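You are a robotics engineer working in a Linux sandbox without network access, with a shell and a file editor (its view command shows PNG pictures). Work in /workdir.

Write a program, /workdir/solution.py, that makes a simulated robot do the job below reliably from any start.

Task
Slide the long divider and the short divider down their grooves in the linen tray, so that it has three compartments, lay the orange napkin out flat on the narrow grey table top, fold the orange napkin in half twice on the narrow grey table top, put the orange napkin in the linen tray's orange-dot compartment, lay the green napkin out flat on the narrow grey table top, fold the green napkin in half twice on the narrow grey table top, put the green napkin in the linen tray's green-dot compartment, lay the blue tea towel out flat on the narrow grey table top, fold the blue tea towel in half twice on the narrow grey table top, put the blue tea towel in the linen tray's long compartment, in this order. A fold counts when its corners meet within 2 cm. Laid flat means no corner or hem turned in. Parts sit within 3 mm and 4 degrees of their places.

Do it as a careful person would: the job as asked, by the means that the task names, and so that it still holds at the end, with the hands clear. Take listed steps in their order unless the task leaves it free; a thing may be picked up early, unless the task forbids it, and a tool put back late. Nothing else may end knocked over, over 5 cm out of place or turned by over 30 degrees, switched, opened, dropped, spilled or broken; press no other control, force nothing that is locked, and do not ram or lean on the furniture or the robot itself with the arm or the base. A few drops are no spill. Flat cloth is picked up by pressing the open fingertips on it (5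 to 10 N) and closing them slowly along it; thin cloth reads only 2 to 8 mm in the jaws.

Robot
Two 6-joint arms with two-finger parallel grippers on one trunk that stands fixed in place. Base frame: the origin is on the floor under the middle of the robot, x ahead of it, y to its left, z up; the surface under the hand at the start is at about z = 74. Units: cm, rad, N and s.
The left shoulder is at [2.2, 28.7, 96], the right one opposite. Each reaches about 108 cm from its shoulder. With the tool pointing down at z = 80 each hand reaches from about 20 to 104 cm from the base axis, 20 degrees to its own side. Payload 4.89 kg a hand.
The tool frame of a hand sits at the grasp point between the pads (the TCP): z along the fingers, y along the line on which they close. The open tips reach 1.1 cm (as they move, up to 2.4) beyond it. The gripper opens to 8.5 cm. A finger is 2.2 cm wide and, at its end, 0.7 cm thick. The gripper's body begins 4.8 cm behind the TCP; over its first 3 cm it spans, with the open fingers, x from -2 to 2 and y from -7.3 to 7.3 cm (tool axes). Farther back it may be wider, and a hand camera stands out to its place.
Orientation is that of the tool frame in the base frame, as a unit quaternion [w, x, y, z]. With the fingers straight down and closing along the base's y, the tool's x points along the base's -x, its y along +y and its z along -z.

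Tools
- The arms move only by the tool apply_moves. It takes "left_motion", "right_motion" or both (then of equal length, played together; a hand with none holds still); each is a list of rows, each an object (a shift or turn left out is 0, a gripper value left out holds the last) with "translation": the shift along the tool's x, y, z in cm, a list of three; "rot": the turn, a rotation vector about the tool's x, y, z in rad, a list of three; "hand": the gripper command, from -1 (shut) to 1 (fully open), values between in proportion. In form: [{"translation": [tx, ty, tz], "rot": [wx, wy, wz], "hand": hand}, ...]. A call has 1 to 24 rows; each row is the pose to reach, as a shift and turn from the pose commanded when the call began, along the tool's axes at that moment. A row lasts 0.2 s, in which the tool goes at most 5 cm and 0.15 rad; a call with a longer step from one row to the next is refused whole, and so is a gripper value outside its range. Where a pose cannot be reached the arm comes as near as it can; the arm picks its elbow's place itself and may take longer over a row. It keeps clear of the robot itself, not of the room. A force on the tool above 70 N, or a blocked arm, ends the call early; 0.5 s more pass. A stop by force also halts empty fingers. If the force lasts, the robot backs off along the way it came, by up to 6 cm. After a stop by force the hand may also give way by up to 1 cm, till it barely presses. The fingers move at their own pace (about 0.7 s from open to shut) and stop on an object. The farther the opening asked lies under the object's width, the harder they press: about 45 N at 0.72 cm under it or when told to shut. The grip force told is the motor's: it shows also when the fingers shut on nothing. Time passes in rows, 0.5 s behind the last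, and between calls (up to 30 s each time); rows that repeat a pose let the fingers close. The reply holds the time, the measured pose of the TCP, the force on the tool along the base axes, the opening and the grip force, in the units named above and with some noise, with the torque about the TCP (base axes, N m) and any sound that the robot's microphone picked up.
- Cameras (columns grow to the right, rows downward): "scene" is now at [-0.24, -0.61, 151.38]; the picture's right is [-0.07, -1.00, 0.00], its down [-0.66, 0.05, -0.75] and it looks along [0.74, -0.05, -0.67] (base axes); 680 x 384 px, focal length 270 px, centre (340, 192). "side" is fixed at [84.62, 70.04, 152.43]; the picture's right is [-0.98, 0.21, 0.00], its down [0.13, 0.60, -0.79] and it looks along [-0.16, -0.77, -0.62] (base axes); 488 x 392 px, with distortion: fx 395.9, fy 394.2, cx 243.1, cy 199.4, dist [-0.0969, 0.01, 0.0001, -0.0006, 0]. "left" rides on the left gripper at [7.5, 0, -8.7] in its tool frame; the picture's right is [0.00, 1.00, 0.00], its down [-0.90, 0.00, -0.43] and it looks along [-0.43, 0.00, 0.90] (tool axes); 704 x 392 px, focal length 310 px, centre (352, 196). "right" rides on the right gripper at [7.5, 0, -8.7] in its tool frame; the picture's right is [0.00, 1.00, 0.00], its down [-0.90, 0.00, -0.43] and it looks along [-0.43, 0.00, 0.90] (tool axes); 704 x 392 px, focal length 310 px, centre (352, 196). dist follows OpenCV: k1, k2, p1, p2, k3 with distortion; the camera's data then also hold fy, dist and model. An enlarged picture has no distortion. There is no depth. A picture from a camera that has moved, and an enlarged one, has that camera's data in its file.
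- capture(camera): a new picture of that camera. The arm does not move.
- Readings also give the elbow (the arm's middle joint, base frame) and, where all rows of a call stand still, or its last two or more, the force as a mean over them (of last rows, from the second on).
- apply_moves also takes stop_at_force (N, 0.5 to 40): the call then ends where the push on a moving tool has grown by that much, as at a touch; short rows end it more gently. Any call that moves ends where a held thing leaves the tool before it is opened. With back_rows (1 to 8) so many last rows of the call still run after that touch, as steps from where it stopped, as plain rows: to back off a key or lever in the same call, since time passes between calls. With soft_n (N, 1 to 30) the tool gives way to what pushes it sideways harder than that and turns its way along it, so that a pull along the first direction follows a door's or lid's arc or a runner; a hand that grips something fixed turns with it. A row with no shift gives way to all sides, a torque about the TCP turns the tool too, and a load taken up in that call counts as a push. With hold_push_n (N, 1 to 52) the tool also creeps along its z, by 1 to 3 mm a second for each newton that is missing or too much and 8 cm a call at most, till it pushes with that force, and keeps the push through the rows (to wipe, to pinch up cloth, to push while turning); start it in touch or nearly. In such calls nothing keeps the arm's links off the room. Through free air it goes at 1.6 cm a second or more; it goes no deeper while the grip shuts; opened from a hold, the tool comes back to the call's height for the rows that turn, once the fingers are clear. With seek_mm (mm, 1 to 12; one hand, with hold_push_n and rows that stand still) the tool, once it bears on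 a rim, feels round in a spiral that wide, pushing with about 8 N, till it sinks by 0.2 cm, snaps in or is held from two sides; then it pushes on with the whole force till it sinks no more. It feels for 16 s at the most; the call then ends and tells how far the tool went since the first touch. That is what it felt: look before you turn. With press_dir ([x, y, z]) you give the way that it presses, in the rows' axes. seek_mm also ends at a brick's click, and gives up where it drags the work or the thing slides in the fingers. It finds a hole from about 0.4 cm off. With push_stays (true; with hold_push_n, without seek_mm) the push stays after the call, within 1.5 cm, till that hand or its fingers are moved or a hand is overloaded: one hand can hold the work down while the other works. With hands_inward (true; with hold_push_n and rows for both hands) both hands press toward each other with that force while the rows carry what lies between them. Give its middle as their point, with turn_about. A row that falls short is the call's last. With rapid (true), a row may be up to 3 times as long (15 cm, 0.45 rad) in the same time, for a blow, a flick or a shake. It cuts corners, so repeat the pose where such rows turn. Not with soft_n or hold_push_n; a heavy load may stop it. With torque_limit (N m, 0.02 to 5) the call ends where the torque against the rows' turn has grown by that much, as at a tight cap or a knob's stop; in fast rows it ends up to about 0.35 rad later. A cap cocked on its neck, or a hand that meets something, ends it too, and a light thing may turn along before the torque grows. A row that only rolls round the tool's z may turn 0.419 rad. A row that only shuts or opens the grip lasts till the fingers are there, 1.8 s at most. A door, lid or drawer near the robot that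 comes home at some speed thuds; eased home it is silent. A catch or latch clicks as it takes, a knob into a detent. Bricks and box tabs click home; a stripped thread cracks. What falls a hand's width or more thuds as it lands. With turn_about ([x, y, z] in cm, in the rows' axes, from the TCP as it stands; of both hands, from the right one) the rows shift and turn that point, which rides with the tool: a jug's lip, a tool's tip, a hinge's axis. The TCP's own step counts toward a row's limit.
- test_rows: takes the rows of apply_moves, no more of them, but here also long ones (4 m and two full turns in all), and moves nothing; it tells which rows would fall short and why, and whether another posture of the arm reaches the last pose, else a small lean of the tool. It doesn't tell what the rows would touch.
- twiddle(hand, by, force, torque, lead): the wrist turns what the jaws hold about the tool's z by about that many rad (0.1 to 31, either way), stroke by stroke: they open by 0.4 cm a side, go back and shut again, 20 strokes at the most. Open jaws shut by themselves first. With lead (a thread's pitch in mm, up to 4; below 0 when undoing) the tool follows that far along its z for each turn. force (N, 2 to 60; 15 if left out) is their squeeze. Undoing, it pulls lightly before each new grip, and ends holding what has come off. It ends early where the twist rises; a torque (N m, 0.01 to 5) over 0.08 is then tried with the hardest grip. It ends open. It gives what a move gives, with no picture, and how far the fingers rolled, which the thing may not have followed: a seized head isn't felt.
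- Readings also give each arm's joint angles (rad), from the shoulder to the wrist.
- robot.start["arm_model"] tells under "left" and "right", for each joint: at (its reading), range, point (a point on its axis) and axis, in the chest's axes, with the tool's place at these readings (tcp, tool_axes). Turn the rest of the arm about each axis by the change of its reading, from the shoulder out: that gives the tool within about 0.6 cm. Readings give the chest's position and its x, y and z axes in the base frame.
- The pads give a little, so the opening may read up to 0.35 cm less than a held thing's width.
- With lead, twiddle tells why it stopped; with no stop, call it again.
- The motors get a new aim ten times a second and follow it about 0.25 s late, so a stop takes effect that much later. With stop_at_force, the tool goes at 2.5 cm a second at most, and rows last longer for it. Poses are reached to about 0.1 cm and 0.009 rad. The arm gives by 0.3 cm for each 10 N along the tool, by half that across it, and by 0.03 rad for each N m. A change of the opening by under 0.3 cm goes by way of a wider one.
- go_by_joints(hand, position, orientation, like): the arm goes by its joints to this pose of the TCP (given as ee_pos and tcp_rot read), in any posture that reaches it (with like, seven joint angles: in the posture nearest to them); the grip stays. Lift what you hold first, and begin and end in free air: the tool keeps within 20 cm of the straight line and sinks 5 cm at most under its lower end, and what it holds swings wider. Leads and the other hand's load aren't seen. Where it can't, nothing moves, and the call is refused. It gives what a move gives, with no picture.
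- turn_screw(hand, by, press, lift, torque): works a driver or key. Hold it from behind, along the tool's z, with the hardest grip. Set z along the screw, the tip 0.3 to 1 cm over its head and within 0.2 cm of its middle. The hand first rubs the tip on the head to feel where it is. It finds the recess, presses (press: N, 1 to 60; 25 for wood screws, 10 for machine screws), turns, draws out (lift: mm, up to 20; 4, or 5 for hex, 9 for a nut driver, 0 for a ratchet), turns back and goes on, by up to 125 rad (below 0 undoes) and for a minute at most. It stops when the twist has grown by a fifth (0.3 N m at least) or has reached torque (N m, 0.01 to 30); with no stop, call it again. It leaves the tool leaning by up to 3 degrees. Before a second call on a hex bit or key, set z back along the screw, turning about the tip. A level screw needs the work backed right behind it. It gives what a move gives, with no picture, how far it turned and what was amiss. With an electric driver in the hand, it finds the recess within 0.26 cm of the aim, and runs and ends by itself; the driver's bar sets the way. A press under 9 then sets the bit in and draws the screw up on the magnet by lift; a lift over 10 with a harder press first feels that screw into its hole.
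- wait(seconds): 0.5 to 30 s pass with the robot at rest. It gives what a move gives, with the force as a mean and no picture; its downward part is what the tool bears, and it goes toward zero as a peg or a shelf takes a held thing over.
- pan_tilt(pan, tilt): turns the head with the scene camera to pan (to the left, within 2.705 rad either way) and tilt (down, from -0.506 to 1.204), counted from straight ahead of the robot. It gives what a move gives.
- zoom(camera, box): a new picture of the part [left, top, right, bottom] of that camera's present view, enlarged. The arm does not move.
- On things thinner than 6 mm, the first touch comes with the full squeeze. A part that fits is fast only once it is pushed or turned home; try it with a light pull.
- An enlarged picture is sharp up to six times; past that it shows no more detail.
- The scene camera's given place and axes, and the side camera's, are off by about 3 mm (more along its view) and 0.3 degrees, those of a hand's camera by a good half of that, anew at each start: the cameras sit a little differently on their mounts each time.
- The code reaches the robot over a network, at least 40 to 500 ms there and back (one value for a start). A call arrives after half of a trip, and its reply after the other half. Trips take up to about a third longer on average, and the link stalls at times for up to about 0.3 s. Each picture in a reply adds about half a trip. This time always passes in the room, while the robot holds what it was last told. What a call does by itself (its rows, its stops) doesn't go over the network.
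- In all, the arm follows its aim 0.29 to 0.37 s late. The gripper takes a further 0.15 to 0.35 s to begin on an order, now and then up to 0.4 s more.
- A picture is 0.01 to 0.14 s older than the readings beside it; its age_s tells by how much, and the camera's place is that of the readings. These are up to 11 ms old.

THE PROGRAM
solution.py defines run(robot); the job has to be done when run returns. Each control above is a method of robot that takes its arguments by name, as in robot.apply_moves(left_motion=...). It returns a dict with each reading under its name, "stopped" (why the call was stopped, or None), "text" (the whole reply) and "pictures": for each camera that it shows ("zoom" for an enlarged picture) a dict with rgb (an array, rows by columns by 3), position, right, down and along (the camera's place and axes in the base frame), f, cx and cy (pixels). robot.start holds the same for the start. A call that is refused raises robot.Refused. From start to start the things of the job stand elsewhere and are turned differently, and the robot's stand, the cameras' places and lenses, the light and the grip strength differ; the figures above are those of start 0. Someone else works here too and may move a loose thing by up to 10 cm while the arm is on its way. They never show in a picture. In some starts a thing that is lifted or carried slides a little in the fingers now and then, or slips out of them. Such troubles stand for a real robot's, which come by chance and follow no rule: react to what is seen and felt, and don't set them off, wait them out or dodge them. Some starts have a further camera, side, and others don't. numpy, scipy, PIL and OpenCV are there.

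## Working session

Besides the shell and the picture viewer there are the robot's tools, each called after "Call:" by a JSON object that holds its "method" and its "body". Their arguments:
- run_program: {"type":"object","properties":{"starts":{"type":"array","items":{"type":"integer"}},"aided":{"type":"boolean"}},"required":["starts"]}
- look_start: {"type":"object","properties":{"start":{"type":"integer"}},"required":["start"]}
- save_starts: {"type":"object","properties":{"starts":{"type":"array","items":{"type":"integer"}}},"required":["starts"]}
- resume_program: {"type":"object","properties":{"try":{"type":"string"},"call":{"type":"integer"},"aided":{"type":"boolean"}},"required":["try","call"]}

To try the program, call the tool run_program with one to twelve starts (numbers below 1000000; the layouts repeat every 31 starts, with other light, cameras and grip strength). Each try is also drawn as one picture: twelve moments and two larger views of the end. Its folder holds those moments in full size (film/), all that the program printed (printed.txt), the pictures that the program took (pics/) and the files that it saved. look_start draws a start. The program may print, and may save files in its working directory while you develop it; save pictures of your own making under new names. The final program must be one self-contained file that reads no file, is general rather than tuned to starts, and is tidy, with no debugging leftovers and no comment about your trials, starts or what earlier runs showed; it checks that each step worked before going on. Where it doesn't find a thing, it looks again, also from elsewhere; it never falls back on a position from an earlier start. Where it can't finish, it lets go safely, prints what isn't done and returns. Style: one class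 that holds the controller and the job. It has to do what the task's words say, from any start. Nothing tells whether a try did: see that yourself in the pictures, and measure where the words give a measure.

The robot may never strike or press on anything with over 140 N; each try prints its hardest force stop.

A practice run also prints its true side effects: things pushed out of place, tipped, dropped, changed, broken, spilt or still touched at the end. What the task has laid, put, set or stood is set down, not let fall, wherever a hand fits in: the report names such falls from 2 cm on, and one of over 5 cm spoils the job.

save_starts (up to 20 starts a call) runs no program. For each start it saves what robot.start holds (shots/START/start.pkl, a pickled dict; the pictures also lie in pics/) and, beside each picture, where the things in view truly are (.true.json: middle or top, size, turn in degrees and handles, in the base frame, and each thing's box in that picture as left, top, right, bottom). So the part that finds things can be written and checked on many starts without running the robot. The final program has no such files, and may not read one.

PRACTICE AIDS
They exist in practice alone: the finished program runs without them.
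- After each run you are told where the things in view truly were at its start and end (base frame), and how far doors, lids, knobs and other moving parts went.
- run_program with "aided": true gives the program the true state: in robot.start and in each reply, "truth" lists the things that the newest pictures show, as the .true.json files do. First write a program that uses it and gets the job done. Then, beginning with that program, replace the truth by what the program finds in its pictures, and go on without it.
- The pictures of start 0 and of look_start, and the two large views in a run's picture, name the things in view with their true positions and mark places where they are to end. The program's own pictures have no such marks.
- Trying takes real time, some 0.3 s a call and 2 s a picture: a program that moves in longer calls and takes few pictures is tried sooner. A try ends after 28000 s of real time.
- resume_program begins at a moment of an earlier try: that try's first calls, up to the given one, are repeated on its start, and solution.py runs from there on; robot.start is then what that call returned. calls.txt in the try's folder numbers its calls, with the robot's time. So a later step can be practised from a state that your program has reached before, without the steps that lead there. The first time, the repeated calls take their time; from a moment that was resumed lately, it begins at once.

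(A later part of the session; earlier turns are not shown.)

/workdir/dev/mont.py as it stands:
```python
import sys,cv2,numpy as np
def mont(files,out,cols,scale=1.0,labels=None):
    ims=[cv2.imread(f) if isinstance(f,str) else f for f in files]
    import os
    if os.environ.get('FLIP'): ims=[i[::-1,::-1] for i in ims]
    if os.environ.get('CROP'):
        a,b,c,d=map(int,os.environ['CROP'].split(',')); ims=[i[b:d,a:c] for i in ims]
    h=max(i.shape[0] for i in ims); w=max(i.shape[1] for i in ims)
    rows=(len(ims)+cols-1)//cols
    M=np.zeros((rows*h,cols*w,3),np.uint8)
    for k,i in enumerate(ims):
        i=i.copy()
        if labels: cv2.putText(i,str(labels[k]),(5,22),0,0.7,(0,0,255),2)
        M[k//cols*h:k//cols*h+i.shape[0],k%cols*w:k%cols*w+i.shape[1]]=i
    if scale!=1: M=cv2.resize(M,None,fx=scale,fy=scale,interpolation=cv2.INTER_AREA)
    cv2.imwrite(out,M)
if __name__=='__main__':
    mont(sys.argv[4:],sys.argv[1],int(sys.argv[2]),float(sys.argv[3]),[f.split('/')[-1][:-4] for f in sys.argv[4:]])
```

Call:
{"method": "run_program", "body": {"starts": [0,1,2,5,4,8,9,13,16,24,10,11], "aided": true}}

```text
start 0: the program ran to its end; ended at 515 s after 287 calls; force stops 0; side effects: none; picture: runs/028_start0/film.png
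truly, at the start (base frame, cm): linen tray middle [81.7, -57.0, 76.5], turned -89.0 degrees; long divider middle [66.7, -13.8, 76.9], turned 1.0 degrees; short divider middle [70.4, -13.7, 76.9], turned 1.0 degrees; orange napkin middle [85.6, -17.9, 76.0]; narrow grey table top top [83.3, -27.0, 74.0], turned -90.0 degrees; linen tray's orange-dot compartment top [90.5, -47.4, 74.6], turned -89.0 degrees; green napkin middle [74.5, 22.8, 75.8]; linen tray's green-dot compartment top [72.6, -47.7, 74.6], turned -89.0 degrees; blue tea towel middle [88.2, 5.3, 76.0]; linen tray's long compartment top [81.9, -66.1, 74.6], turned -89.0 degrees; divider stand middle [68.7, -13.7, 74.8], turned 1.0 degrees
truly, at the end (base frame, cm): linen tray middle [81.7, -57.0, 76.5], turned -89.0 degrees; long divider middle [81.7, -56.3, 77.0], turned -89.0 degrees; short divider middle [81.6, -47.5, 77.0], turned -179.0 degrees; orange napkin middle [88.9, -47.4, 75.2]; narrow grey table top top [83.3, -27.0, 74.0], turned -90.0 degrees; linen tray's orange-dot compartment top [90.5, -47.4, 74.6], turned -89.0 degrees; green napkin middle [74.5, 22.8, 75.8]; linen tray's green-dot compartment top [72.6, -47.7, 74.6], turned -89.0 degrees; blue tea towel middle [95.8, 27.5, 76.3]; linen tray's long compartment top [81.9, -66.1, 74.6], turned -89.0 degrees; divider stand middle [81.7, -65.0, 75.4], turned -90.0 degrees

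start 1: the program ran to its end; ended at 660 s after 362 calls; force stops 0; side effects: none; picture: runs/028_start1/film.png
truly, at the start (base frame, cm): linen tray middle [83.5, -62.6, 76.5], turned 96.0 degrees; long divider middle [67.0, -8.7, 76.9], turned -1.0 degrees; short divider middle [70.7, -8.8, 76.9], turned -1.0 degrees; orange napkin middle [81.4, -20.6, 75.9]; narrow grey table top top [83.3, -27.0, 74.0], turned -90.0 degrees; linen tray's orange-dot compartment top [75.5, -72.9, 74.6], turned 96.0 degrees; green napkin middle [74.5, 22.8, 75.8]; linen tray's green-dot compartment top [93.3, -71.1, 74.6], turned 96.0 degrees; blue tea towel middle [88.2, 5.3, 76.0]; linen tray's long compartment top [82.6, -53.6, 74.6], turned 96.0 degrees; divider stand middle [69.0, -8.8, 74.8], turned -1.0 degrees; door middle [5.0, -97.2, 99.9], turned to 0.0 degrees (shut 0.0, open 100.0)
truly, at the end (base frame, cm): linen tray middle [83.5, -62.6, 76.5], turned 96.0 degrees; long divider middle [83.5, -63.2, 77.0], turned 96.0 degrees; short divider middle [84.3, -71.8, 77.0], turned -174.0 degrees; orange napkin middle [74.6, -72.5, 77.3]; narrow grey table top top [83.3, -27.0, 74.0], turned -90.0 degrees; linen tray's orange-dot compartment top [75.5, -72.9, 74.6], turned 96.0 degrees; green napkin middle [93.3, -71.4, 76.9]; linen tray's green-dot compartment top [93.3, -71.1, 74.6], turned 96.0 degrees; blue tea towel middle [75.7, 12.7, 74.4]; linen tray's long compartment top [82.6, -53.6, 74.6], turned 96.0 degrees; divider stand middle [82.7, -54.4, 75.4], turned -82.0 degrees
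truly, parts that move: door turns from 0 (shut) to 100 (open) degrees: 0 at the start, 0 to 0 on the way, 0 at the end

start 2: the program ran to its end; ended at 326 s after 168 calls; force stops 0; side effects: none; picture: runs/028_start2/film.png
truly, at the start (base frame, cm): linen tray middle [82.7, -57.8, 76.5], turned -90.0 degrees; long divider middle [64.6, -12.7, 76.9], turned 1.0 degrees; short divider middle [68.3, -12.6, 76.9], turned 1.0 degrees; orange napkin middle [83.9, -18.2, 75.7]; narrow grey table top top [83.3, -27.0, 74.0], turned -90.0 degrees; linen tray's orange-dot compartment top [91.6, -48.3, 74.6], turned -90.0 degrees; green napkin middle [74.5, 22.8, 75.8]; linen tray's green-dot compartment top [73.7, -48.4, 74.6], turned -90.0 degrees; blue tea towel middle [88.2, 5.3, 76.0]; linen tray's long compartment top [82.7, -66.8, 74.6], turned -90.0 degrees; divider stand middle [66.6, -12.7, 74.8], turned 1.0 degrees
truly, at the end (base frame, cm): linen tray middle [82.7, -57.8, 76.5], turned -90.0 degrees; long divider middle [82.8, -57.1, 77.0], turned -90.0 degrees; short divider middle [82.7, -48.2, 77.0], turned -180.0 degrees; orange napkin middle [71.7, -7.9, 74.1]; narrow grey table top top [83.3, -27.0, 74.0], turned -90.0 degrees; linen tray's orange-dot compartment top [91.6, -48.3, 74.6], turned -90.0 degrees; green napkin middle [74.5, 22.8, 75.7]; linen tray's green-dot compartment top [73.7, -48.4, 74.6], turned -90.0 degrees; blue tea towel middle [94.4, 27.8, 76.3]; linen tray's long compartment top [82.7, -66.8, 74.6], turned -90.0 degrees

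start 5: the program ran to its end; ended at 383 s after 206 calls; force stops 0; side effects: none; picture: runs/028_start5/film.png
truly, at the start (base frame, cm): linen tray middle [82.3, -64.7, 76.5], turned -95.0 degrees; long divider middle [67.4, -23.4, 76.9], turned 0.0 degrees; short divider middle [71.1, -23.4, 76.9], turned 0.0 degrees; orange napkin middle [81.1, -32.7, 76.0]; narrow grey table top top [83.3, -32.0, 74.0], turned -90.0 degrees; linen tray's orange-dot compartment top [92.0, -56.1, 74.6], turned -95.0 degrees; green napkin middle [74.5, 17.8, 75.8]; linen tray's green-dot compartment top [74.2, -54.5, 74.6], turned -95.0 degrees; blue tea towel middle [88.2, 0.3, 76.0]; linen tray's long compartment top [81.5, -73.7, 74.6], turned -95.0 degrees; divider stand middle [69.4, -23.4, 74.8], turned 0.0 degrees
truly, at the end (base frame, cm): linen tray middle [82.3, -64.7, 76.5], turned -95.0 degrees; long divider middle [82.4, -64.0, 77.0], turned -95.0 degrees; short divider middle [83.1, -55.3, 77.0], turned 175.0 degrees; orange napkin middle [91.8, -55.9, 76.9]; narrow grey table top top [83.3, -32.0, 74.0], turned -90.0 degrees; linen tray's orange-dot compartment top [92.0, -56.1, 74.6], turned -95.0 degrees; green napkin middle [71.4, -7.4, 74.1]; linen tray's green-dot compartment top [74.2, -54.5, 74.6], turned -95.0 degrees; blue tea towel middle [95.9, 21.2, 76.0]; linen tray's long compartment top [81.5, -73.7, 74.6], turned -95.0 degrees

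start 4: the program ran to its end; ended at 442 s after 241 calls; force stops 0; side effects: none; picture: runs/028_start4/film.png
truly, at the start (base frame, cm): linen tray middle [81.3, -57.6, 76.5], turned -89.0 degrees; long divider middle [66.3, -10.3, 76.9], turned -13.0 degrees; short divider middle [69.9, -11.1, 76.9], turned -13.0 degrees; orange napkin middle [87.8, -17.8, 76.0]; narrow grey table top top [83.3, -27.0, 74.0], turned -90.0 degrees; linen tray's orange-dot compartment top [90.1, -48.0, 74.6], turned -89.0 degrees; green napkin middle [74.5, 22.8, 75.8]; linen tray's green-dot compartment top [72.2, -48.2, 74.6], turned -89.0 degrees; blue tea towel middle [88.2, 5.3, 76.0]; linen tray's long compartment top [81.4, -66.6, 74.6], turned -89.0 degrees; divider stand middle [68.3, -10.7, 74.8], turned -13.0 degrees
truly, at the end (base frame, cm): linen tray middle [81.3, -57.6, 76.5], turned -89.0 degrees; long divider middle [81.2, -56.8, 77.0], turned -89.0 degrees; short divider middle [81.1, -48.1, 77.0], turned -179.0 degrees; orange napkin middle [88.4, -47.6, 76.7]; narrow grey table top top [83.3, -27.0, 74.0], turned -90.0 degrees; linen tray's orange-dot compartment top [90.1, -48.0, 74.6], turned -89.0 degrees; green napkin middle [72.7, -2.5, 74.2]; linen tray's green-dot compartment top [72.2, -48.2, 74.6], turned -89.0 degrees; blue tea towel middle [95.7, 26.6, 76.3]; linen tray's long compartment top [81.4, -66.6, 74.6], turned -89.0 degrees

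start 8: the program ran to its end; ended at 598 s after 294 calls; force stops 0; side effects: none; picture: runs/028_start8/film.png
truly, at the start (base frame, cm): linen tray middle [81.3, -58.1, 76.5], turned -91.0 degrees; long divider middle [67.2, -8.1, 76.9], turned 15.0 degrees; short divider middle [70.8, -7.2, 76.9], turned 15.0 degrees; orange napkin middle [87.3, -16.0, 76.0]; narrow grey table top top [83.3, -27.0, 74.0], turned -90.0 degrees; linen tray's orange-dot compartment top [90.4, -48.8, 74.6], turned -91.0 degrees; green napkin middle [74.5, 22.8, 75.8]; linen tray's green-dot compartment top [72.5, -48.6, 74.6], turned -91.0 degrees; blue tea towel middle [88.2, 5.3, 76.0]; linen tray's long compartment top [81.2, -67.2, 74.6], turned -91.0 degrees; divider stand middle [69.1, -7.6, 74.8], turned 15.0 degrees
truly, at the end (base frame, cm): linen tray middle [81.3, -58.1, 76.5], turned -91.0 degrees; long divider middle [81.3, -57.4, 77.0], turned -91.0 degrees; short divider middle [81.4, -48.7, 77.0], turned 180.0 degrees; orange napkin middle [88.8, -50.2, 76.7]; narrow grey table top top [83.3, -27.0, 74.0], turned -90.0 degrees; linen tray's orange-dot compartment top [90.4, -48.8, 74.6], turned -91.0 degrees; green napkin middle [72.9, -48.9, 77.0]; linen tray's green-dot compartment top [72.5, -48.6, 74.6], turned -91.0 degrees; blue tea towel middle [73.8, 13.1, 74.8]; linen tray's long compartment top [81.2, -67.2, 74.6], turned -91.0 degrees; divider stand middle [81.2, -66.2, 75.4], turned -90.0 degrees

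start 9: the program ran to its end; ended at 351 s after 217 calls; force stops 0; side effects: none; picture: runs/028_start9/film.png
truly, at the start (base frame, cm): linen tray middle [82.6, -56.0, 76.5], turned -90.0 degrees; long divider middle [61.2, -33.3, 76.4], turned -3.0 degrees; short divider middle [68.4, -16.0, 76.9], turned 0.0 degrees; orange napkin middle [83.7, -21.7, 76.1]; narrow grey table top top [83.3, -27.0, 74.0], turned -90.0 degrees; linen tray's orange-dot compartment top [91.5, -46.5, 74.6], turned -90.0 degrees; green napkin middle [74.5, 22.8, 75.8]; linen tray's green-dot compartment top [73.6, -46.5, 74.6], turned -90.0 degrees; blue tea towel middle [88.2, 5.3, 76.0]; linen tray's long compartment top [82.6, -65.0, 74.6], turned -90.0 degrees; door middle [5.0, -97.2, 99.9], turned to 0.0 degrees (shut 0.0, open 100.0); divider stand middle [66.7, -16.0, 74.8], turned 0.0 degrees
truly, at the end (base frame, cm): linen tray middle [82.6, -56.0, 76.5], turned -90.0 degrees; long divider middle [82.7, -55.4, 77.0], turned -90.0 degrees; short divider middle [82.7, -46.6, 77.0], turned -180.0 degrees; orange napkin middle [71.8, -8.2, 74.1]; narrow grey table top top [83.3, -27.0, 74.0], turned -90.0 degrees; linen tray's orange-dot compartment top [91.6, -46.6, 74.6], turned -90.0 degrees; green napkin middle [74.5, 22.8, 75.8]; linen tray's green-dot compartment top [73.7, -46.5, 74.6], turned -90.0 degrees; blue tea towel middle [95.6, 27.2, 76.0]; linen tray's long compartment top [82.6, -65.0, 74.6], turned -90.0 degrees
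truly, parts that move: door turns from 0 (shut) to 100 (open) degrees: 0 at the start, 0 to 0 on the way, 0 at the end

start 13: the program ran to its end; ended at 652 s after 344 calls; force stops 0; side effects: none; picture: runs/028_start13/film.png
truly, at the start (base frame, cm): linen tray middle [82.3, -59.2, 76.5], turned -91.0 degrees; long divider middle [68.9, -8.9, 76.9], turned -12.0 degrees; short divider middle [72.5, -9.6, 76.9], turned -12.0 degrees; orange napkin middle [90.7, -20.1, 75.9]; narrow grey table top top [83.3, -27.0, 74.0], turned -90.0 degrees; linen tray's orange-dot compartment top [91.4, -49.9, 74.6], turned -91.0 degrees; green napkin middle [74.5, 22.8, 75.8]; linen tray's green-dot compartment top [73.5, -49.6, 74.6], turned -91.0 degrees; blue tea towel middle [88.2, 5.3, 76.0]; linen tray's long compartment top [82.1, -68.3, 74.6], turned -91.0 degrees; divider stand middle [70.8, -9.3, 74.8], turned -12.0 degrees
truly, at the end (base frame, cm): linen tray middle [82.3, -59.2, 76.5], turned -91.0 degrees; long divider middle [82.3, -58.5, 77.0], turned -91.0 degrees; short divider middle [82.4, -49.8, 77.0], turned 179.0 degrees; orange napkin middle [90.3, -51.4, 76.8]; narrow grey table top top [83.3, -27.0, 74.0], turned -90.0 degrees; linen tray's orange-dot compartment top [91.4, -49.9, 74.6], turned -91.0 degrees; green napkin middle [74.2, -49.4, 77.3]; linen tray's green-dot compartment top [73.5, -49.6, 74.6], turned -91.0 degrees; blue tea towel middle [74.7, 13.4, 74.6]; linen tray's long compartment top [82.1, -68.3, 74.6], turned -91.0 degrees; divider stand middle [82.1, -67.1, 75.4], turned -91.0 degrees

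start 16: the program ran to its end; ended at 376 s after 183 calls; force stops 0; side effects: none; picture: runs/028_start16/film.png
truly, at the start (base frame, cm): linen tray middle [82.5, -59.1, 76.5], turned -94.0 degrees; long divider middle [66.5, -14.3, 76.9], turned -2.0 degrees; short divider middle [70.2, -14.4, 76.9], turned -2.0 degrees; orange napkin middle [83.2, -17.8, 75.9]; narrow grey table top top [83.3, -27.0, 74.0], turned -90.0 degrees; linen tray's orange-dot compartment top [92.0, -50.2, 74.6], turned -94.0 degrees; green napkin middle [74.5, 22.8, 75.8]; linen tray's green-dot compartment top [74.1, -49.1, 74.6], turned -94.0 degrees; blue tea towel middle [88.2, 5.3, 76.0]; linen tray's long compartment top [81.9, -68.1, 74.6], turned -94.0 degrees; divider stand middle [68.5, -14.3, 74.8], turned -2.0 degrees
truly, at the end (base frame, cm): linen tray middle [82.5, -59.1, 76.5], turned -94.0 degrees; long divider middle [82.6, -58.4, 77.0], turned -94.0 degrees; short divider middle [83.2, -49.7, 77.0], turned 177.0 degrees; orange napkin middle [90.7, -51.3, 76.8]; narrow grey table top top [83.3, -27.0, 74.0], turned -90.0 degrees; linen tray's orange-dot compartment top [92.0, -50.2, 74.6], turned -94.0 degrees; green napkin middle [72.3, -2.6, 74.2]; linen tray's green-dot compartment top [74.1, -49.1, 74.6], turned -94.0 degrees; blue tea towel middle [94.9, 27.4, 76.2]; linen tray's long compartment top [81.9, -68.1, 74.6], turned -94.0 degrees

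start 24: the program ran to its end; ended at 415 s after 241 calls; force stops 0; side effects: none; picture: runs/028_start24/film.png
truly, at the start (base frame, cm): linen tray middle [80.9, -72.8, 76.5], turned -90.0 degrees; long divider middle [64.1, -32.9, 76.9], turned 0.0 degrees; short divider middle [67.8, -33.0, 76.9], turned 0.0 degrees; orange napkin middle [86.5, -28.1, 76.0]; narrow grey table top top [83.3, -37.0, 74.0], turned -90.0 degrees; linen tray's orange-dot compartment top [89.7, -63.3, 74.6], turned -90.0 degrees; green napkin middle [74.5, 12.8, 75.8]; linen tray's green-dot compartment top [71.8, -63.5, 74.6], turned -90.0 degrees; blue tea towel middle [88.2, -4.7, 76.0]; linen tray's long compartment top [80.9, -81.9, 74.6], turned -90.0 degrees; door middle [5.0, -107.2, 99.9], turned to 0.0 degrees (shut 0.0, open 100.0)
truly, at the end (base frame, cm): linen tray middle [80.9, -72.8, 76.5], turned -90.0 degrees; long divider middle [80.9, -72.1, 77.0], turned -90.0 degrees; short divider middle [80.8, -63.3, 77.0], turned 0.0 degrees; orange napkin middle [88.3, -63.4, 77.0]; narrow grey table top top [83.3, -37.0, 74.0], turned -90.0 degrees; linen tray's orange-dot compartment top [89.7, -63.3, 74.6], turned -90.0 degrees; green napkin middle [70.4, -13.4, 74.1]; linen tray's green-dot compartment top [71.8, -63.5, 74.6], turned -90.0 degrees; blue tea towel middle [94.5, 18.5, 76.1]; linen tray's long compartment top [80.9, -81.9, 74.6], turned -90.0 degrees
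truly, parts that move: door turns from 0 (shut) to 100 (open) degrees: 0 at the start, 0 to 0 on the way, 0 at the end

start 10: the program ran to its end; ended at 125 s after 79 calls; force stops 0; side effects: none; picture: runs/028_start10/film.png
truly, at the start (base frame, cm): linen tray middle [83.2, -55.7, 76.5], turned 92.0 degrees; long divider middle [65.7, -9.3, 76.9], turned -3.0 degrees; short divider middle [69.4, -9.5, 76.9], turned -3.0 degrees; orange napkin middle [87.9, -16.7, 75.9]; narrow grey table top top [83.3, -27.0, 74.0], turned -90.0 degrees; linen tray's orange-dot compartment top [74.6, -65.5, 74.6], turned 92.0 degrees; green napkin middle [74.5, 22.8, 75.8]; linen tray's green-dot compartment top [92.5, -64.8, 74.6], turned 92.0 degrees; blue tea towel middle [88.2, 5.3, 76.0]; linen tray's long compartment top [82.8, -46.7, 74.6], turned 92.0 degrees; divider stand middle [67.7, -9.4, 74.8], turned -3.0 degrees
truly, at the end (base frame, cm): linen tray middle [83.2, -55.7, 76.5], turned 92.0 degrees; long divider middle [83.3, -56.4, 77.0], turned 92.0 degrees; short divider middle [83.6, -65.0, 77.0], turned -178.0 degrees; orange napkin middle [87.9, -16.7, 75.9]; narrow grey table top top [83.3, -27.0, 74.0], turned -90.0 degrees; linen tray's orange-dot compartment top [74.6, -65.5, 74.6], turned 92.0 degrees; green napkin middle [74.5, 22.8, 75.8]; linen tray's green-dot compartment top [92.5, -64.8, 74.6], turned 92.0 degrees; blue tea towel middle [88.2, 5.3, 76.0]; linen tray's long compartment top [82.8, -46.7, 74.6], turned 92.0 degrees

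start 11: the program ran to its end; ended at 146 s after 96 calls; force stops 0; side effects: none; picture: runs/028_start11/film.png
truly, at the start (base frame, cm): linen tray middle [83.8, -66.3, 76.5], turned -6.0 degrees; long divider middle [65.1, -16.9, 76.9], turned -2.0 degrees; short divider middle [68.8, -17.1, 76.9], turned -2.0 degrees; orange napkin middle [90.2, -26.9, 76.0]; narrow grey table top top [83.3, -32.0, 74.0], turned -90.0 degrees; linen tray's orange-dot compartment top [75.3, -56.4, 74.6], turned -6.0 degrees; green napkin middle [74.5, 17.8, 75.8]; linen tray's green-dot compartment top [73.4, -74.2, 74.6], turned -6.0 degrees; blue tea towel middle [88.2, 0.3, 76.0]; linen tray's long compartment top [92.8, -67.3, 74.6], turned -6.0 degrees; divider stand middle [67.1, -17.0, 74.8], turned -2.0 degrees
truly, at the end (base frame, cm): linen tray middle [83.8, -66.3, 76.5], turned -6.0 degrees; long divider middle [83.1, -66.3, 77.0], turned -6.0 degrees; short divider middle [74.4, -65.4, 77.0], turned -96.0 degrees; orange napkin middle [90.2, -26.9, 76.0]; narrow grey table top top [83.3, -32.0, 74.0], turned -90.0 degrees; linen tray's orange-dot compartment top [75.3, -56.4, 74.6], turned -6.0 degrees; green napkin middle [74.5, 17.8, 75.8]; linen tray's green-dot compartment top [73.4, -74.2, 74.6], turned -6.0 degrees; blue tea towel middle [88.2, 0.3, 76.0]; linen tray's long compartment top [92.8, -67.3, 74.6], turned -6.0 degrees; divider stand middle [66.8, -17.3, 74.8], turned -4.0 degrees
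```

```bash
cd /workdir; ls runs | tail -3
```

```text
028_start5
028_start8
028_start9
```

```bash
cd /workdir; for k in 0 1 2 5 4 8 9 13 16 24 10 11; do echo "== $k"; tail -n 12 runs/028_start$k/log.txt | grep -v "^    " | cut -c1-250 | tail -n 6; done
```

```text
== 0
 473.1   812 c261 p81 slid right [63.04, -6.26, 74.23, 0.43, 0.01, 0.01] F [1.1, -0.6, 4.0] gap 0.03 gf 36.5
 476.6   817 c264 p83 forward [[72.37, 0.63], [58.13, 0.63], [57.88, -13.13], [71.88, -13.13]] sides [14.28, 14.33] [14.25, 14.0] [[72.1, 0.7, 74.1], [58.2, 0.7, 74.3], [58.0, -13.0, 74.4], [71.6, -13.2, 74.1]]
 494.7   845 c273 p83 edge right [59.59, -6.22, 74.7, 1.57, 1.08, 0.0] F [-0.21, -0.08, 0.06] gap 0.55 gf 6.2
 501.9   879 c278 p86 refit [0.03, -0.42, 0.04] 0.4
 508.2   906 c282 p88 stowed right [85.61, -47.53, 76.2, 1.59, 0.15, 0.01] F [1.1, 0.1, 0.5] gap 0.54 gf 6.1
 514.8   923 c287 p90 STOWED [[82.1, -41.1, 75.7], [82.7, -54.3, 76.3], [95.9, -55.0, 74.7], [96.6, -41.3, 74.7]]
== 1
 659.2  1350 c362 p105 Traceback (most recent call last):
  File "solution.py", line 1519, in run
  File "solution.py", line 998, in carry_stand
  File "solution.py", line 993, in locate_stand
<run_path>.Trouble: the stand is not in sight

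== 2
  File "solution.py", line 1050, in slide
  File "solution.py", line 712, in travel
  File "solution.py", line 693, in move
<run_path>.Trouble: the arms would meet

== 5
  File "solution.py", line 1050, in slide
  File "solution.py", line 712, in travel
  File "solution.py", line 693, in move
<run_path>.Trouble: the arms would meet

== 4
  File "solution.py", line 1050, in slide
  File "solution.py", line 712, in travel
  File "solution.py", line 693, in move
<run_path>.Trouble: the arms would meet

== 8
 597.0  1089 c294 p87 Traceback (most recent call last):
  File "solution.py", line 1519, in run
  File "solution.py", line 998, in carry_stand
  File "solution.py", line 993, in locate_stand
<run_path>.Trouble: the stand is not in sight

== 9
  File "solution.py", line 1050, in slide
  File "solution.py", line 712, in travel
  File "solution.py", line 693, in move
<run_path>.Trouble: the arms would meet

== 13
 651.7  1237 c344 p98 Traceback (most recent call last):
  File "solution.py", line 1519, in run
  File "solution.py", line 998, in carry_stand
  File "solution.py", line 993, in locate_stand
<run_path>.Trouble: the stand is not in sight

== 16
  File "solution.py", line 1050, in slide
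  File "solution.py", line 712, in travel
  File "solution.py", line 693, in move
<run_path>.Trouble: the arms would meet

== 24
  File "solution.py", line 1050, in slide
  File "solution.py", line 712, in travel
  File "solution.py", line 693, in move
<run_path>.Trouble: the arms would meet

== 10
 125.1   130 c79 p14 Traceback (most recent call last):
  File "solution.py", line 1494, in run
  File "solution.py", line 998, in carry_stand
  File "solution.py", line 993, in locate_stand
<run_path>.Trouble: the stand is not in sight

== 11
 145.6   154 c96 p14 Traceback (most recent call last):
  File "solution.py", line 1494, in run
  File "solution.py", line 1008, in carry_stand
  File "solution.py", line 696, in move
<run_path>.Trouble: stopped in row 7 (right hand): the held thing left the tool; the commanded pose is now the measured one
```

```bash
cd /workdir; cat > dev/brief.sh <<'E'
#!/bin/bash
# brief.sh run starts...
r=$1; shift
for k in "$@"; do echo "== $k $(head -1 runs/${r}_start$k/log.txt | cut -d' ' -f13-)"; sed -n '/area/,$p' runs/${r}_start$k/log.txt | grep -v "^    \|^  File\| pinch \| slid \| lay \|stretched\|Traceback\|^$" | sed 's/^ *//; s/  */ /g; s/, /,/g' | sed -E 's/^([0-9]+)\.[0-9] [0-9]+ c[0-9]+ /\1 /; s/(STATE [0-9]+ [0-9]+)[^ ]* (\[[^]]*\]) \[[^,]*,[^,]*,[^,]*,[^,]*,([^]]*)\].*/\1 \2 \3/; s/ sides.*//; s/\(the readings.*//; s/; the commanded.*//; s/(hold [^ ]*).*\]\] /\1 /; s/(clean [^ ]*).*/\1/' | grep -v "${SKIP:-@@@}" | cut -c1-230; done
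E
dev/brief.sh 028 0 1 8 13
```

```text
== 0 orange napkin
159 p16 area -37.65 11.57 -13.04
165 p19 STATE 0 195 [18.77,15.34] 1.75,0.91,1.7,1.39
165 p19 hold 1.28 [False,True]
198 p24 STATE 1 442 [19.75,27.24] 0.83,0.8,0.28,0.91
198 p24 hold 5.67 [True,True]
227 p29 STATE 2 726 [27.75,27.68] 0.57,0.42,0.61,1.26
227 p29 clean 6.64
237 p31 forward [[85.63,0.63],[58.13,0.63],[58.38,-26.63],[85.38,-26.31]]
247 p31 edge left [59.52,-0.7,74.32,-1.65,1.07,-0.15] F [-0.12,-0.19,-0.12] gap 0.16 gf 44.8
247 p31 edge right [59.4,-25.34,74.39,1.64,1.08,0.15] F [0.11,-0.22,0.03] gap 0.16 gf 44.8
266 p36 STATE 3 733 [28.02,27.18] 0.41,0.49,0.98,0.49
266 p36 hold 4.56 [True,True]
281 p38 STATE 4 714 [27.34,27.29] 0.37,1.32,1.12,0.48
281 p38 hold 3.23 [False,False]
298 p38 STOP stopped in row 4 (left hand): the held thing left the tool
306 p39 trail right 33.6
317 p41 STATE 5 383 [19.83,29.45] 1.92,1.03,1.56,0.93
317 p41 hold 2.89 [True,False]
345 p46 STATE 6 535 [24.54,27.39] 1.37,0.45,0.61,0.33
345 p46 clean 6.68
355 p48 forward [[82.05,0.46],[58.38,0.38],[58.76,-26.63],[75.29,-26.8]]
366 p48 edge left [59.48,-0.92,74.36,-1.64,1.07,-0.15] F [0.24,0.13,0.08] gap 0.15 gf 45.0
366 p48 edge right [59.48,-25.4,74.41,1.65,1.07,0.15] F [-0.09,-0.08,0.25] gap 0.14 gf 44.6
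384 p53 STATE 7 737 [28.37,27.24] 0.43,0.35,0.85,0.38
394 p57 forward [[85.38,0.38],[58.26,0.56],[58.38,-26.63],[85.63,-26.63]]
404 p57 edge left [59.47,-0.76,74.36,-1.64,1.07,-0.15] F [0.12,-0.23,0.28] gap 0.18 gf 45.1
404 p57 edge right [59.45,-25.35,74.35,1.64,1.08,0.15] F [0.16,0.23,0.05] gap 0.15 gf 44.3
404 p58 fold 27.49 [1.36,1.54] 24.38 1.43
407 p60 aim [[-0.1,0.2],[-0.1,-0.1]]
410 p62 aim [[-0.0,0.0],[-0.0,-0.0]]
412 p62 folded left [83.35,-0.96,75.38,-1.56,-0.0,-0.12] F [0.3,-0.1,-0.7] gap 0.18 gf 44.8
412 p62 folded right [83.39,-25.3,75.51,1.58,0.0,0.12] F [0.2,-0.4,-0.5] gap 0.15 gf 44.8
420 p66 FOLD expected 13.75 27.18 370.69 [78.62,-13.13,0.0] [14.0,27.49] [0.73,0.82,0.72,0.64,0.56,0.47,0.49,0.49] [[85.5,0.6,74.1],[71.9,0.5,74.3],[72.0,-26.8,74.2],[85.7,-26.7,74.1]]
433 p70 forward [[86.12,-3.24],[58.47,1.12],[56.9,-12.6],[84.63,-17.05]]
444 p70 edge left [59.6,-0.25,74.49,-1.65,1.08,-0.15] F [0.51,-0.46,2.83] gap 0.21 gf 45.0
444 p70 edge right [59.48,-11.38,74.53,1.65,1.07,0.15] F [-0.04,0.18,0.35] gap 0.22 gf 44.9
444 p71 fold 27.37 [1.2,2.58] 10.94 1.65
448 p73 aim [[-1.2,0.5],[0.4,0.6]]
450 p75 aim [[-0.0,0.0],[-0.15,-0.0]]
452 p75 folded left [81.45,-4.14,75.96,-1.57,-0.0,-0.12] F [-1.7,0.4,3.2] gap 0.21 gf 44.9
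452 p75 folded right [79.96,-15.06,75.82,1.57,-0.0,0.12] F [-0.3,-0.6,-0.1] gap 0.22 gf 44.9
462 p79 FOLD expected 13.69 13.81 190.56 [77.2,-9.58,-0.06] [14.42,14.0] [0.93,0.71,0.62,0.83,0.93,0.52,0.52,0.82] [[70.6,-2.3,74.3],[69.7,-16.0,74.4],[83.3,-16.8,74.1],[84.4,-2.9,74.1]]
476 p83 forward [[72.37,0.63],[58.13,0.63],[57.88,-13.13],[71.88,-13.13]]
494 p83 edge right [59.59,-6.22,74.7,1.57,1.08,0.0] F [-0.21,-0.08,0.06] gap 0.55 gf 6.2
501 p86 refit [0.03,-0.42,0.04] 0.4
508 p88 stowed right [85.61,-47.53,76.2,1.59,0.15,0.01] F [1.1,0.1,0.5] gap 0.54 gf 6.1
514 p90 STOWED [[82.1,-41.1,75.7],[82.7,-54.3,76.3],[95.9,-55.0,74.7],[96.6,-41.3,74.7]]
== 1 blue tea towel
204 p16 area -41.86 38.23 -1.82
210 p19 STATE 0 293 [25.57,16.89] 2.51,2.34,2.43,2.0
210 p19 hold 0.82 [False,False]
244 p24 STATE 1 626 [22.72,42.14] 0.95,1.52,1.61,2.04
244 p24 hold 3.24 [False,True]
274 p29 STATE 2 593 [28.15,39.38] 1.45,1.53,0.67,0.49
274 p29 hold 3.0 [False,True]
306 p34 STATE 3 492 [24.01,36.46] 1.96,1.75,0.46,1.23
306 p34 grab right [62.75,-6.0]
325 p35 trail right 37.2
336 p37 STATE 4 398 [17.32,38.14] 0.89,0.58,0.67,1.09
336 p37 hold 3.08 [False,True]
368 p42 STATE 5 658 [21.26,49.5] 1.5,2.27,3.0,1.62
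368 p42 hold 2.33 [True,False]
399 p47 STATE 6 986 [42.5,25.96] 0.59,0.49,0.61,0.91
399 p47 hold 4.52 [True,True]
430 p52 STATE 7 1163 [30.42,41.75] 0.47,0.64,1.02,0.35
430 p52 hold 3.44 [True,False]
464 p57 STATE 8 1025 [29.69,40.91] 1.21,0.46,0.67,1.36
464 p57 hold 4.37 [True,True]
493 p62 STATE 9 1171 [30.62,40.5] 0.47,0.68,0.82,0.4
493 p62 hold 4.02 [True,True]
524 p67 STATE 10 1252 [30.17,43.95] 1.53,0.55,0.48,0.58
524 p67 clean 6.76
533 p69 forward [[88.35,20.38],[58.13,20.13],[59.12,-23.63],[87.63,-23.13]]
543 p69 edge left [59.48,18.75,74.31,-1.64,1.08,-0.15] F [0.42,0.08,2.81] gap 0.2 gf 22.6
543 p69 edge right [59.41,-22.45,74.44,1.64,1.08,0.15] F [0.8,-0.11,2.63] gap 0.21 gf 26.9
563 p74 STATE 11 1278 [30.5,43.75] 0.53,0.52,0.76,0.42
572 p78 forward [[87.88,19.63],[58.38,20.11],[59.12,-23.63],[87.84,-24.09]]
582 p78 edge left [59.6,18.72,74.47,-1.65,1.07,-0.15] F [0.22,0.25,0.99] gap 0.18 gf 31.8
582 p78 edge right [59.4,-22.39,74.21,1.64,1.08,0.14] F [-0.3,0.25,-0.02] gap 1.06 gf 31.6
582 p79 fold 29.75 [1.47,1.3] 40.91 0.0
586 p81 aim [[-0.2,-0.3],[-0.6,-0.1]]
588 p83 aim [[-0.1,0.1],[-0.1,0.1]]
590 p83 folded left [85.38,18.03,75.56,-1.58,-0.0,-0.12] F [0.9,0.5,0.0] gap 0.18 gf 31.7
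590 p83 folded right [85.27,-22.73,75.5,1.56,0.0,0.12] F [0.0,0.1,-0.3] gap 1.06 gf 31.4
600 p87 FOLD expected 14.88 43.74 650.5 [80.08,-2.34,-0.03] [15.77,44.31] [0.53,0.96,1.35,0.79,0.53,0.46,0.59,0.28] [[87.9,19.2,74.1],[73.4,19.7,74.1],[72.6,-24.1,74.2],[87.1,-24.2,74.7]]
613 p91 forward [[100.17,23.55],[59.9,8.11],[64.15,-6.73],[105.35,9.06]]
623 p93 forward [[100.26,22.37],[57.94,19.88],[58.38,5.13],[102.6,7.38]]
634 p93 edge left [59.57,18.5,74.37,-1.64,1.07,-0.15] F [0.49,-0.17,1.75] gap 0.29 gf 26.5
634 p93 edge right [59.45,6.45,74.59,1.64,1.08,0.15] F [0.74,-0.15,3.65] gap 0.23 gf 32.0
634 p94 fold 44.01 [2.83,1.2] 11.85 15.25
638 p96 aim [[1.8,-1.9],[-0.45,-1.5]]
642 p98 aim [[-0.4,0.0],[-0.5,-0.0]]
643 p98 folded left [82.9,19.11,75.78,-1.57,0.0,-0.12] F [0.7,0.1,-0.6] gap 0.25 gf 26.0
643 p98 folded right [84.56,7.26,75.97,1.57,0.03,0.14] F [0.0,0.2,0.1] gap 0.23 gf 32.4
651 p102 FOLD expected 22.0 14.84 331.88 [75.63,13.12,0.01] [22.18,15.35] [0.56,0.57,0.64,0.49,0.53,0.43,0.62,0.47] [[86.2,20.4,74.1],[64.5,20.3,74.7],[64.8,5.4,74.4],[86.3,5.6,74.6]]
659 p105 stand [95.0,-83.75,1.44] 0.37
<run_path>.Trouble: the stand is not in sight
== 8 blue tea towel
213 p16 area -38.89 37.99 -0.45
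219 p19 STATE 0 249 [18.54,19.06] 1.48,0.63,1.78,1.04
219 p19 grab left [91.25,28.25]
246 p20 trail left 18.8
258 p22 STATE 1 315 [23.73,19.04] 2.26,1.0,1.29,2.17
258 p22 hold 2.26 [False,True]
297 p27 STATE 2 827 [40.08,22.53] 1.7,0.68,0.66,0.69
297 p27 hold 2.96 [True,True]
331 p32 STATE 3 1164 [30.25,40.18] 0.54,0.29,0.5,0.43
331 p32 hold 4.34 [True,True]
365 p37 STATE 4 1179 [30.01,40.81] 0.67,0.56,0.64,0.62
365 p37 hold 4.21 [True,True]
397 p42 STATE 5 1167 [29.82,41.19] 0.53,0.74,0.48,0.32
397 p42 hold 4.07 [True,True]
431 p47 STATE 6 1279 [30.06,43.72] 0.58,0.6,0.62,1.05
431 p47 clean 6.3
441 p49 forward [[87.63,21.38],[59.12,21.13],[58.13,-22.13],[87.62,-22.12]]
453 p49 edge left [59.41,19.81,74.39,-1.64,1.07,-0.15] F [0.22,0.0,-0.18] gap 0.94 gf 32.2
453 p49 edge right [59.49,-20.88,74.3,1.64,1.07,0.15] F [0.36,-0.08,0.2] gap 0.15 gf 21.5
475 p54 STATE 7 1279 [30.28,43.83] 0.42,0.83,0.42,0.72
486 p58 forward [[87.87,21.11],[59.12,21.13],[58.69,-22.13],[87.88,-22.38]]
498 p58 edge left [59.35,19.79,74.26,-1.64,1.07,-0.14] F [0.26,-0.04,-0.06] gap 1.06 gf 31.9
498 p58 edge right [59.46,-20.96,74.36,1.64,1.08,0.14] F [0.39,0.26,1.06] gap 0.21 gf 32.5
498 p59 fold 29.85 [1.42,1.35] 40.55 0.0
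501 p61 aim [[-0.4,-0.2],[-0.35,-0.2]]
505 p63 aim [[-0.3,-0.1],[0.2,-0.0]]
508 p63 folded left [85.06,19.4,75.49,-1.55,-0.0,-0.13] F [0.1,-0.1,0.5] gap 1.05 gf 32.3
508 p63 folded right [85.53,-21.02,75.35,1.59,-0.0,0.12] F [-0.1,0.3,-0.2] gap 0.21 gf 32.3
517 p67 FOLD expected 14.93 43.25 650.06 [80.12,-0.89,0.03] [15.37,44.61] [0.74,0.89,0.88,1.01,0.32,0.54,0.65,0.48] [[86.8,20.8,75.0],[72.5,20.8,74.1],[73.6,-23.1,74.2],[88.3,-22.2,74.1]]
532 p71 forward [[100.88,22.12],[57.94,11.4],[62.12,-4.86],[103.81,7.63]]
544 p73 forward [[101.38,21.37],[58.25,20.62],[58.63,4.38],[102.09,6.88]]
554 p75 forward [[101.88,20.34],[58.38,20.88],[58.63,4.38],[101.85,5.88]]
565 p75 edge left [59.5,19.5,74.57,-1.64,1.08,-0.15] F [0.0,-0.04,-0.26] gap 0.21 gf 32.2
565 p75 edge right [59.65,5.81,74.45,1.64,1.07,0.15] F [-0.15,0.37,0.0] gap 0.17 gf 22.6
565 p76 fold 44.06 [2.23,1.28] 13.49 16.82
570 p78 aim [[0.1,-0.4],[-0.0,-0.3]]
574 p80 aim [[-0.3,0.1],[-0.1,0.2]]
577 p80 folded left [82.05,19.59,75.8,-1.57,0.0,-0.12] F [0.9,0.1,0.0] gap 0.21 gf 32.3
577 p80 folded right [83.07,6.22,75.86,1.58,0.0,0.12] F [-0.2,-0.4,-0.7] gap 0.17 gf 22.7
587 p84 FOLD expected 22.03 16.54 331.62 [74.1,12.83,-0.02] [21.77,16.22] [0.86,1.84,0.52,0.53,0.61,0.77,0.52,0.51] [[84.8,19.9,74.1],[64.2,19.7,75.7],[63.3,4.9,74.6],[84.8,5.3,74.4]]
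597 p87 stand [96.0,-37.5,1.56] 0.4
<run_path>.Trouble: the stand is not in sight
== 13 blue tea towel
223 p16 area -39.74 38.11 -0.82
228 p19 STATE 0 256 [25.05,13.79] 0.94,1.27,2.01,1.81
228 p19 grab left [91.5,25.25]
251 p20 trail left 29.2
262 p22 STATE 1 311 [16.54,27.35] 2.62,2.75,2.54,0.8
262 p22 hold 1.87 [False,True]
298 p27 STATE 2 921 [31.3,38.21] 1.24,2.2,0.69,0.68
298 p27 hold 4.08 [True,True]
330 p32 STATE 3 990 [29.97,39.2] 0.32,1.26,0.6,0.32
330 p32 hold 3.46 [False,True]
362 p37 STATE 4 964 [30.5,35.77] 2.33,1.18,0.61,0.67
362 p37 hold 3.27 [False,True]
393 p42 STATE 5 905 [28.25,35.86] 0.8,0.79,0.58,0.48
393 p42 hold 3.35 [True,True]
424 p47 STATE 6 1105 [30.13,38.97] 1.11,0.38,0.62,0.54
424 p47 hold 4.15 [True,True]
454 p52 STATE 7 1117 [30.8,38.74] 0.52,0.52,0.79,0.49
454 p52 hold 3.98 [True,True]
486 p57 STATE 8 1162 [30.36,40.81] 0.95,0.53,0.65,0.46
486 p57 hold 4.14 [True,True]
520 p62 STATE 9 1166 [30.75,40.0] 0.49,0.7,0.64,0.31
520 p62 hold 3.78 [True,True]
551 p67 STATE 10 1267 [30.18,43.82] 0.75,0.83,0.75,0.29
561 p71 forward [[87.87,21.56],[58.29,21.13],[59.12,-22.38],[87.88,-21.88]]
572 p71 edge left [59.41,19.8,74.34,-1.64,1.08,-0.14] F [0.4,-0.47,1.85] gap 0.17 gf 25.2
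572 p71 edge right [59.51,-20.95,74.4,1.64,1.07,0.15] F [0.64,0.05,2.27] gap 0.24 gf 35.5
572 p72 fold 29.64 [1.2,1.4] 40.55 0.0
576 p74 aim [[0.1,-0.2],[-0.35,-0.0]]
579 p76 aim [[-0.1,0.1],[-0.3,-0.05]]
581 p76 folded left [86.07,20.13,75.47,-1.58,-0.0,-0.12] F [0.2,0.0,0.5] gap 0.17 gf 25.0
581 p76 folded right [85.22,-20.45,75.53,1.56,-0.0,0.12] F [-0.9,0.0,-0.7] gap 0.19 gf 35.6
589 p80 FOLD expected 14.82 43.5 641.25 [80.68,-0.1,-0.02] [15.62,44.29] [1.05,1.07,0.7,1.08,0.75,0.49,0.44,0.71] [[88.5,21.1,74.1],[73.9,21.7,74.4],[72.9,-22.1,74.8],[87.2,-21.8,74.9]]
604 p84 forward [[100.88,21.87],[57.63,15.63],[59.87,-0.62],[102.38,6.66]]
614 p86 forward [[101.38,21.38],[57.88,20.62],[58.54,4.63],[101.88,6.13]]
624 p86 edge left [59.57,19.38,74.52,-1.64,1.08,-0.15] F [0.61,0.11,2.63] gap 0.25 gf 35.9
624 p86 edge right [59.44,5.92,74.58,1.64,1.08,0.15] F [-0.2,0.04,-0.03] gap 0.16 gf 35.6
624 p87 fold 43.88 [2.48,1.2] 13.27 16.44
629 p89 aim [[0.7,-0.5],[0.1,0.1]]
632 p91 aim [[-0.3,-0.2],[0.1,0.2]]
634 p91 folded left [82.19,20.07,75.92,-1.55,0.01,-0.12] F [0.6,-0.8,0.6] gap 0.25 gf 35.0
634 p91 folded right [83.84,6.88,75.92,1.59,-0.0,0.12] F [0.0,-0.3,-0.1] gap 0.16 gf 35.5
643 p95 FOLD expected 21.94 16.06 339.06 [74.88,13.5,0.0] [22.0,16.25] [0.47,1.26,0.81,1.14,0.47,0.6,0.62,0.8] [[85.2,21.2,75.3],[63.8,20.2,75.6],[64.5,5.5,74.2],[84.8,5.4,74.4]]
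651 p98 stand [97.25,-38.75,1.56] 0.38
<run_path>.Trouble: the stand is not in sight
```

```bash
cd /workdir; ls runs/028_start0 | grep png | tail -45 | tr '\n' ' '
```

```text
p061_left_over.png p062_right_over.png p063_right_opened.png p064_right_wiped.png p065_left_fold.png p066_right_fold.png p067_leftZ_corner.png p068_rightZ_corner.png p069_left_forward.png p070_right_forward.png p071_right_edge.png p072_left_apex.png p073_right_apex.png p074_left_over.png p075_right_over.png p076_right_opened.png p077_right_wiped.png p078_left_fold.png p079_right_fold.png p080_leftZ_corner.png p081_rightZ_corner.png p082_left_forward.png p083_right_forward.png p084_right_edge.png p085_sceneZ_lifted.png p086_right_overtray.png p087_right_half.png p088_right_laid.png p089_right_intray.png p090_rightZ_intray.png top019.png top024.png top029.png top031.png top036.png top038.png top041.png top046.png top048.png top053.png top057.png top066.png top070.png top079.png top083.png 
```

```bash
cd /workdir; R=runs/028_start0; FLIP=1 python3 dev/mont.py /tmp/m.png 3 0.72 $R/p063*.png $R/p066*.png $R/p068*.png $R/p070*.png $R/p071*.png $R/p075*.png $R/p077*.png $R/p080*.png $R/p081*.png $R/p084*.png $R/p086*.png $R/p087*.png $R/p088*.png $R/p089*.png $R/p090*.png
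```

```text
(no output)
```

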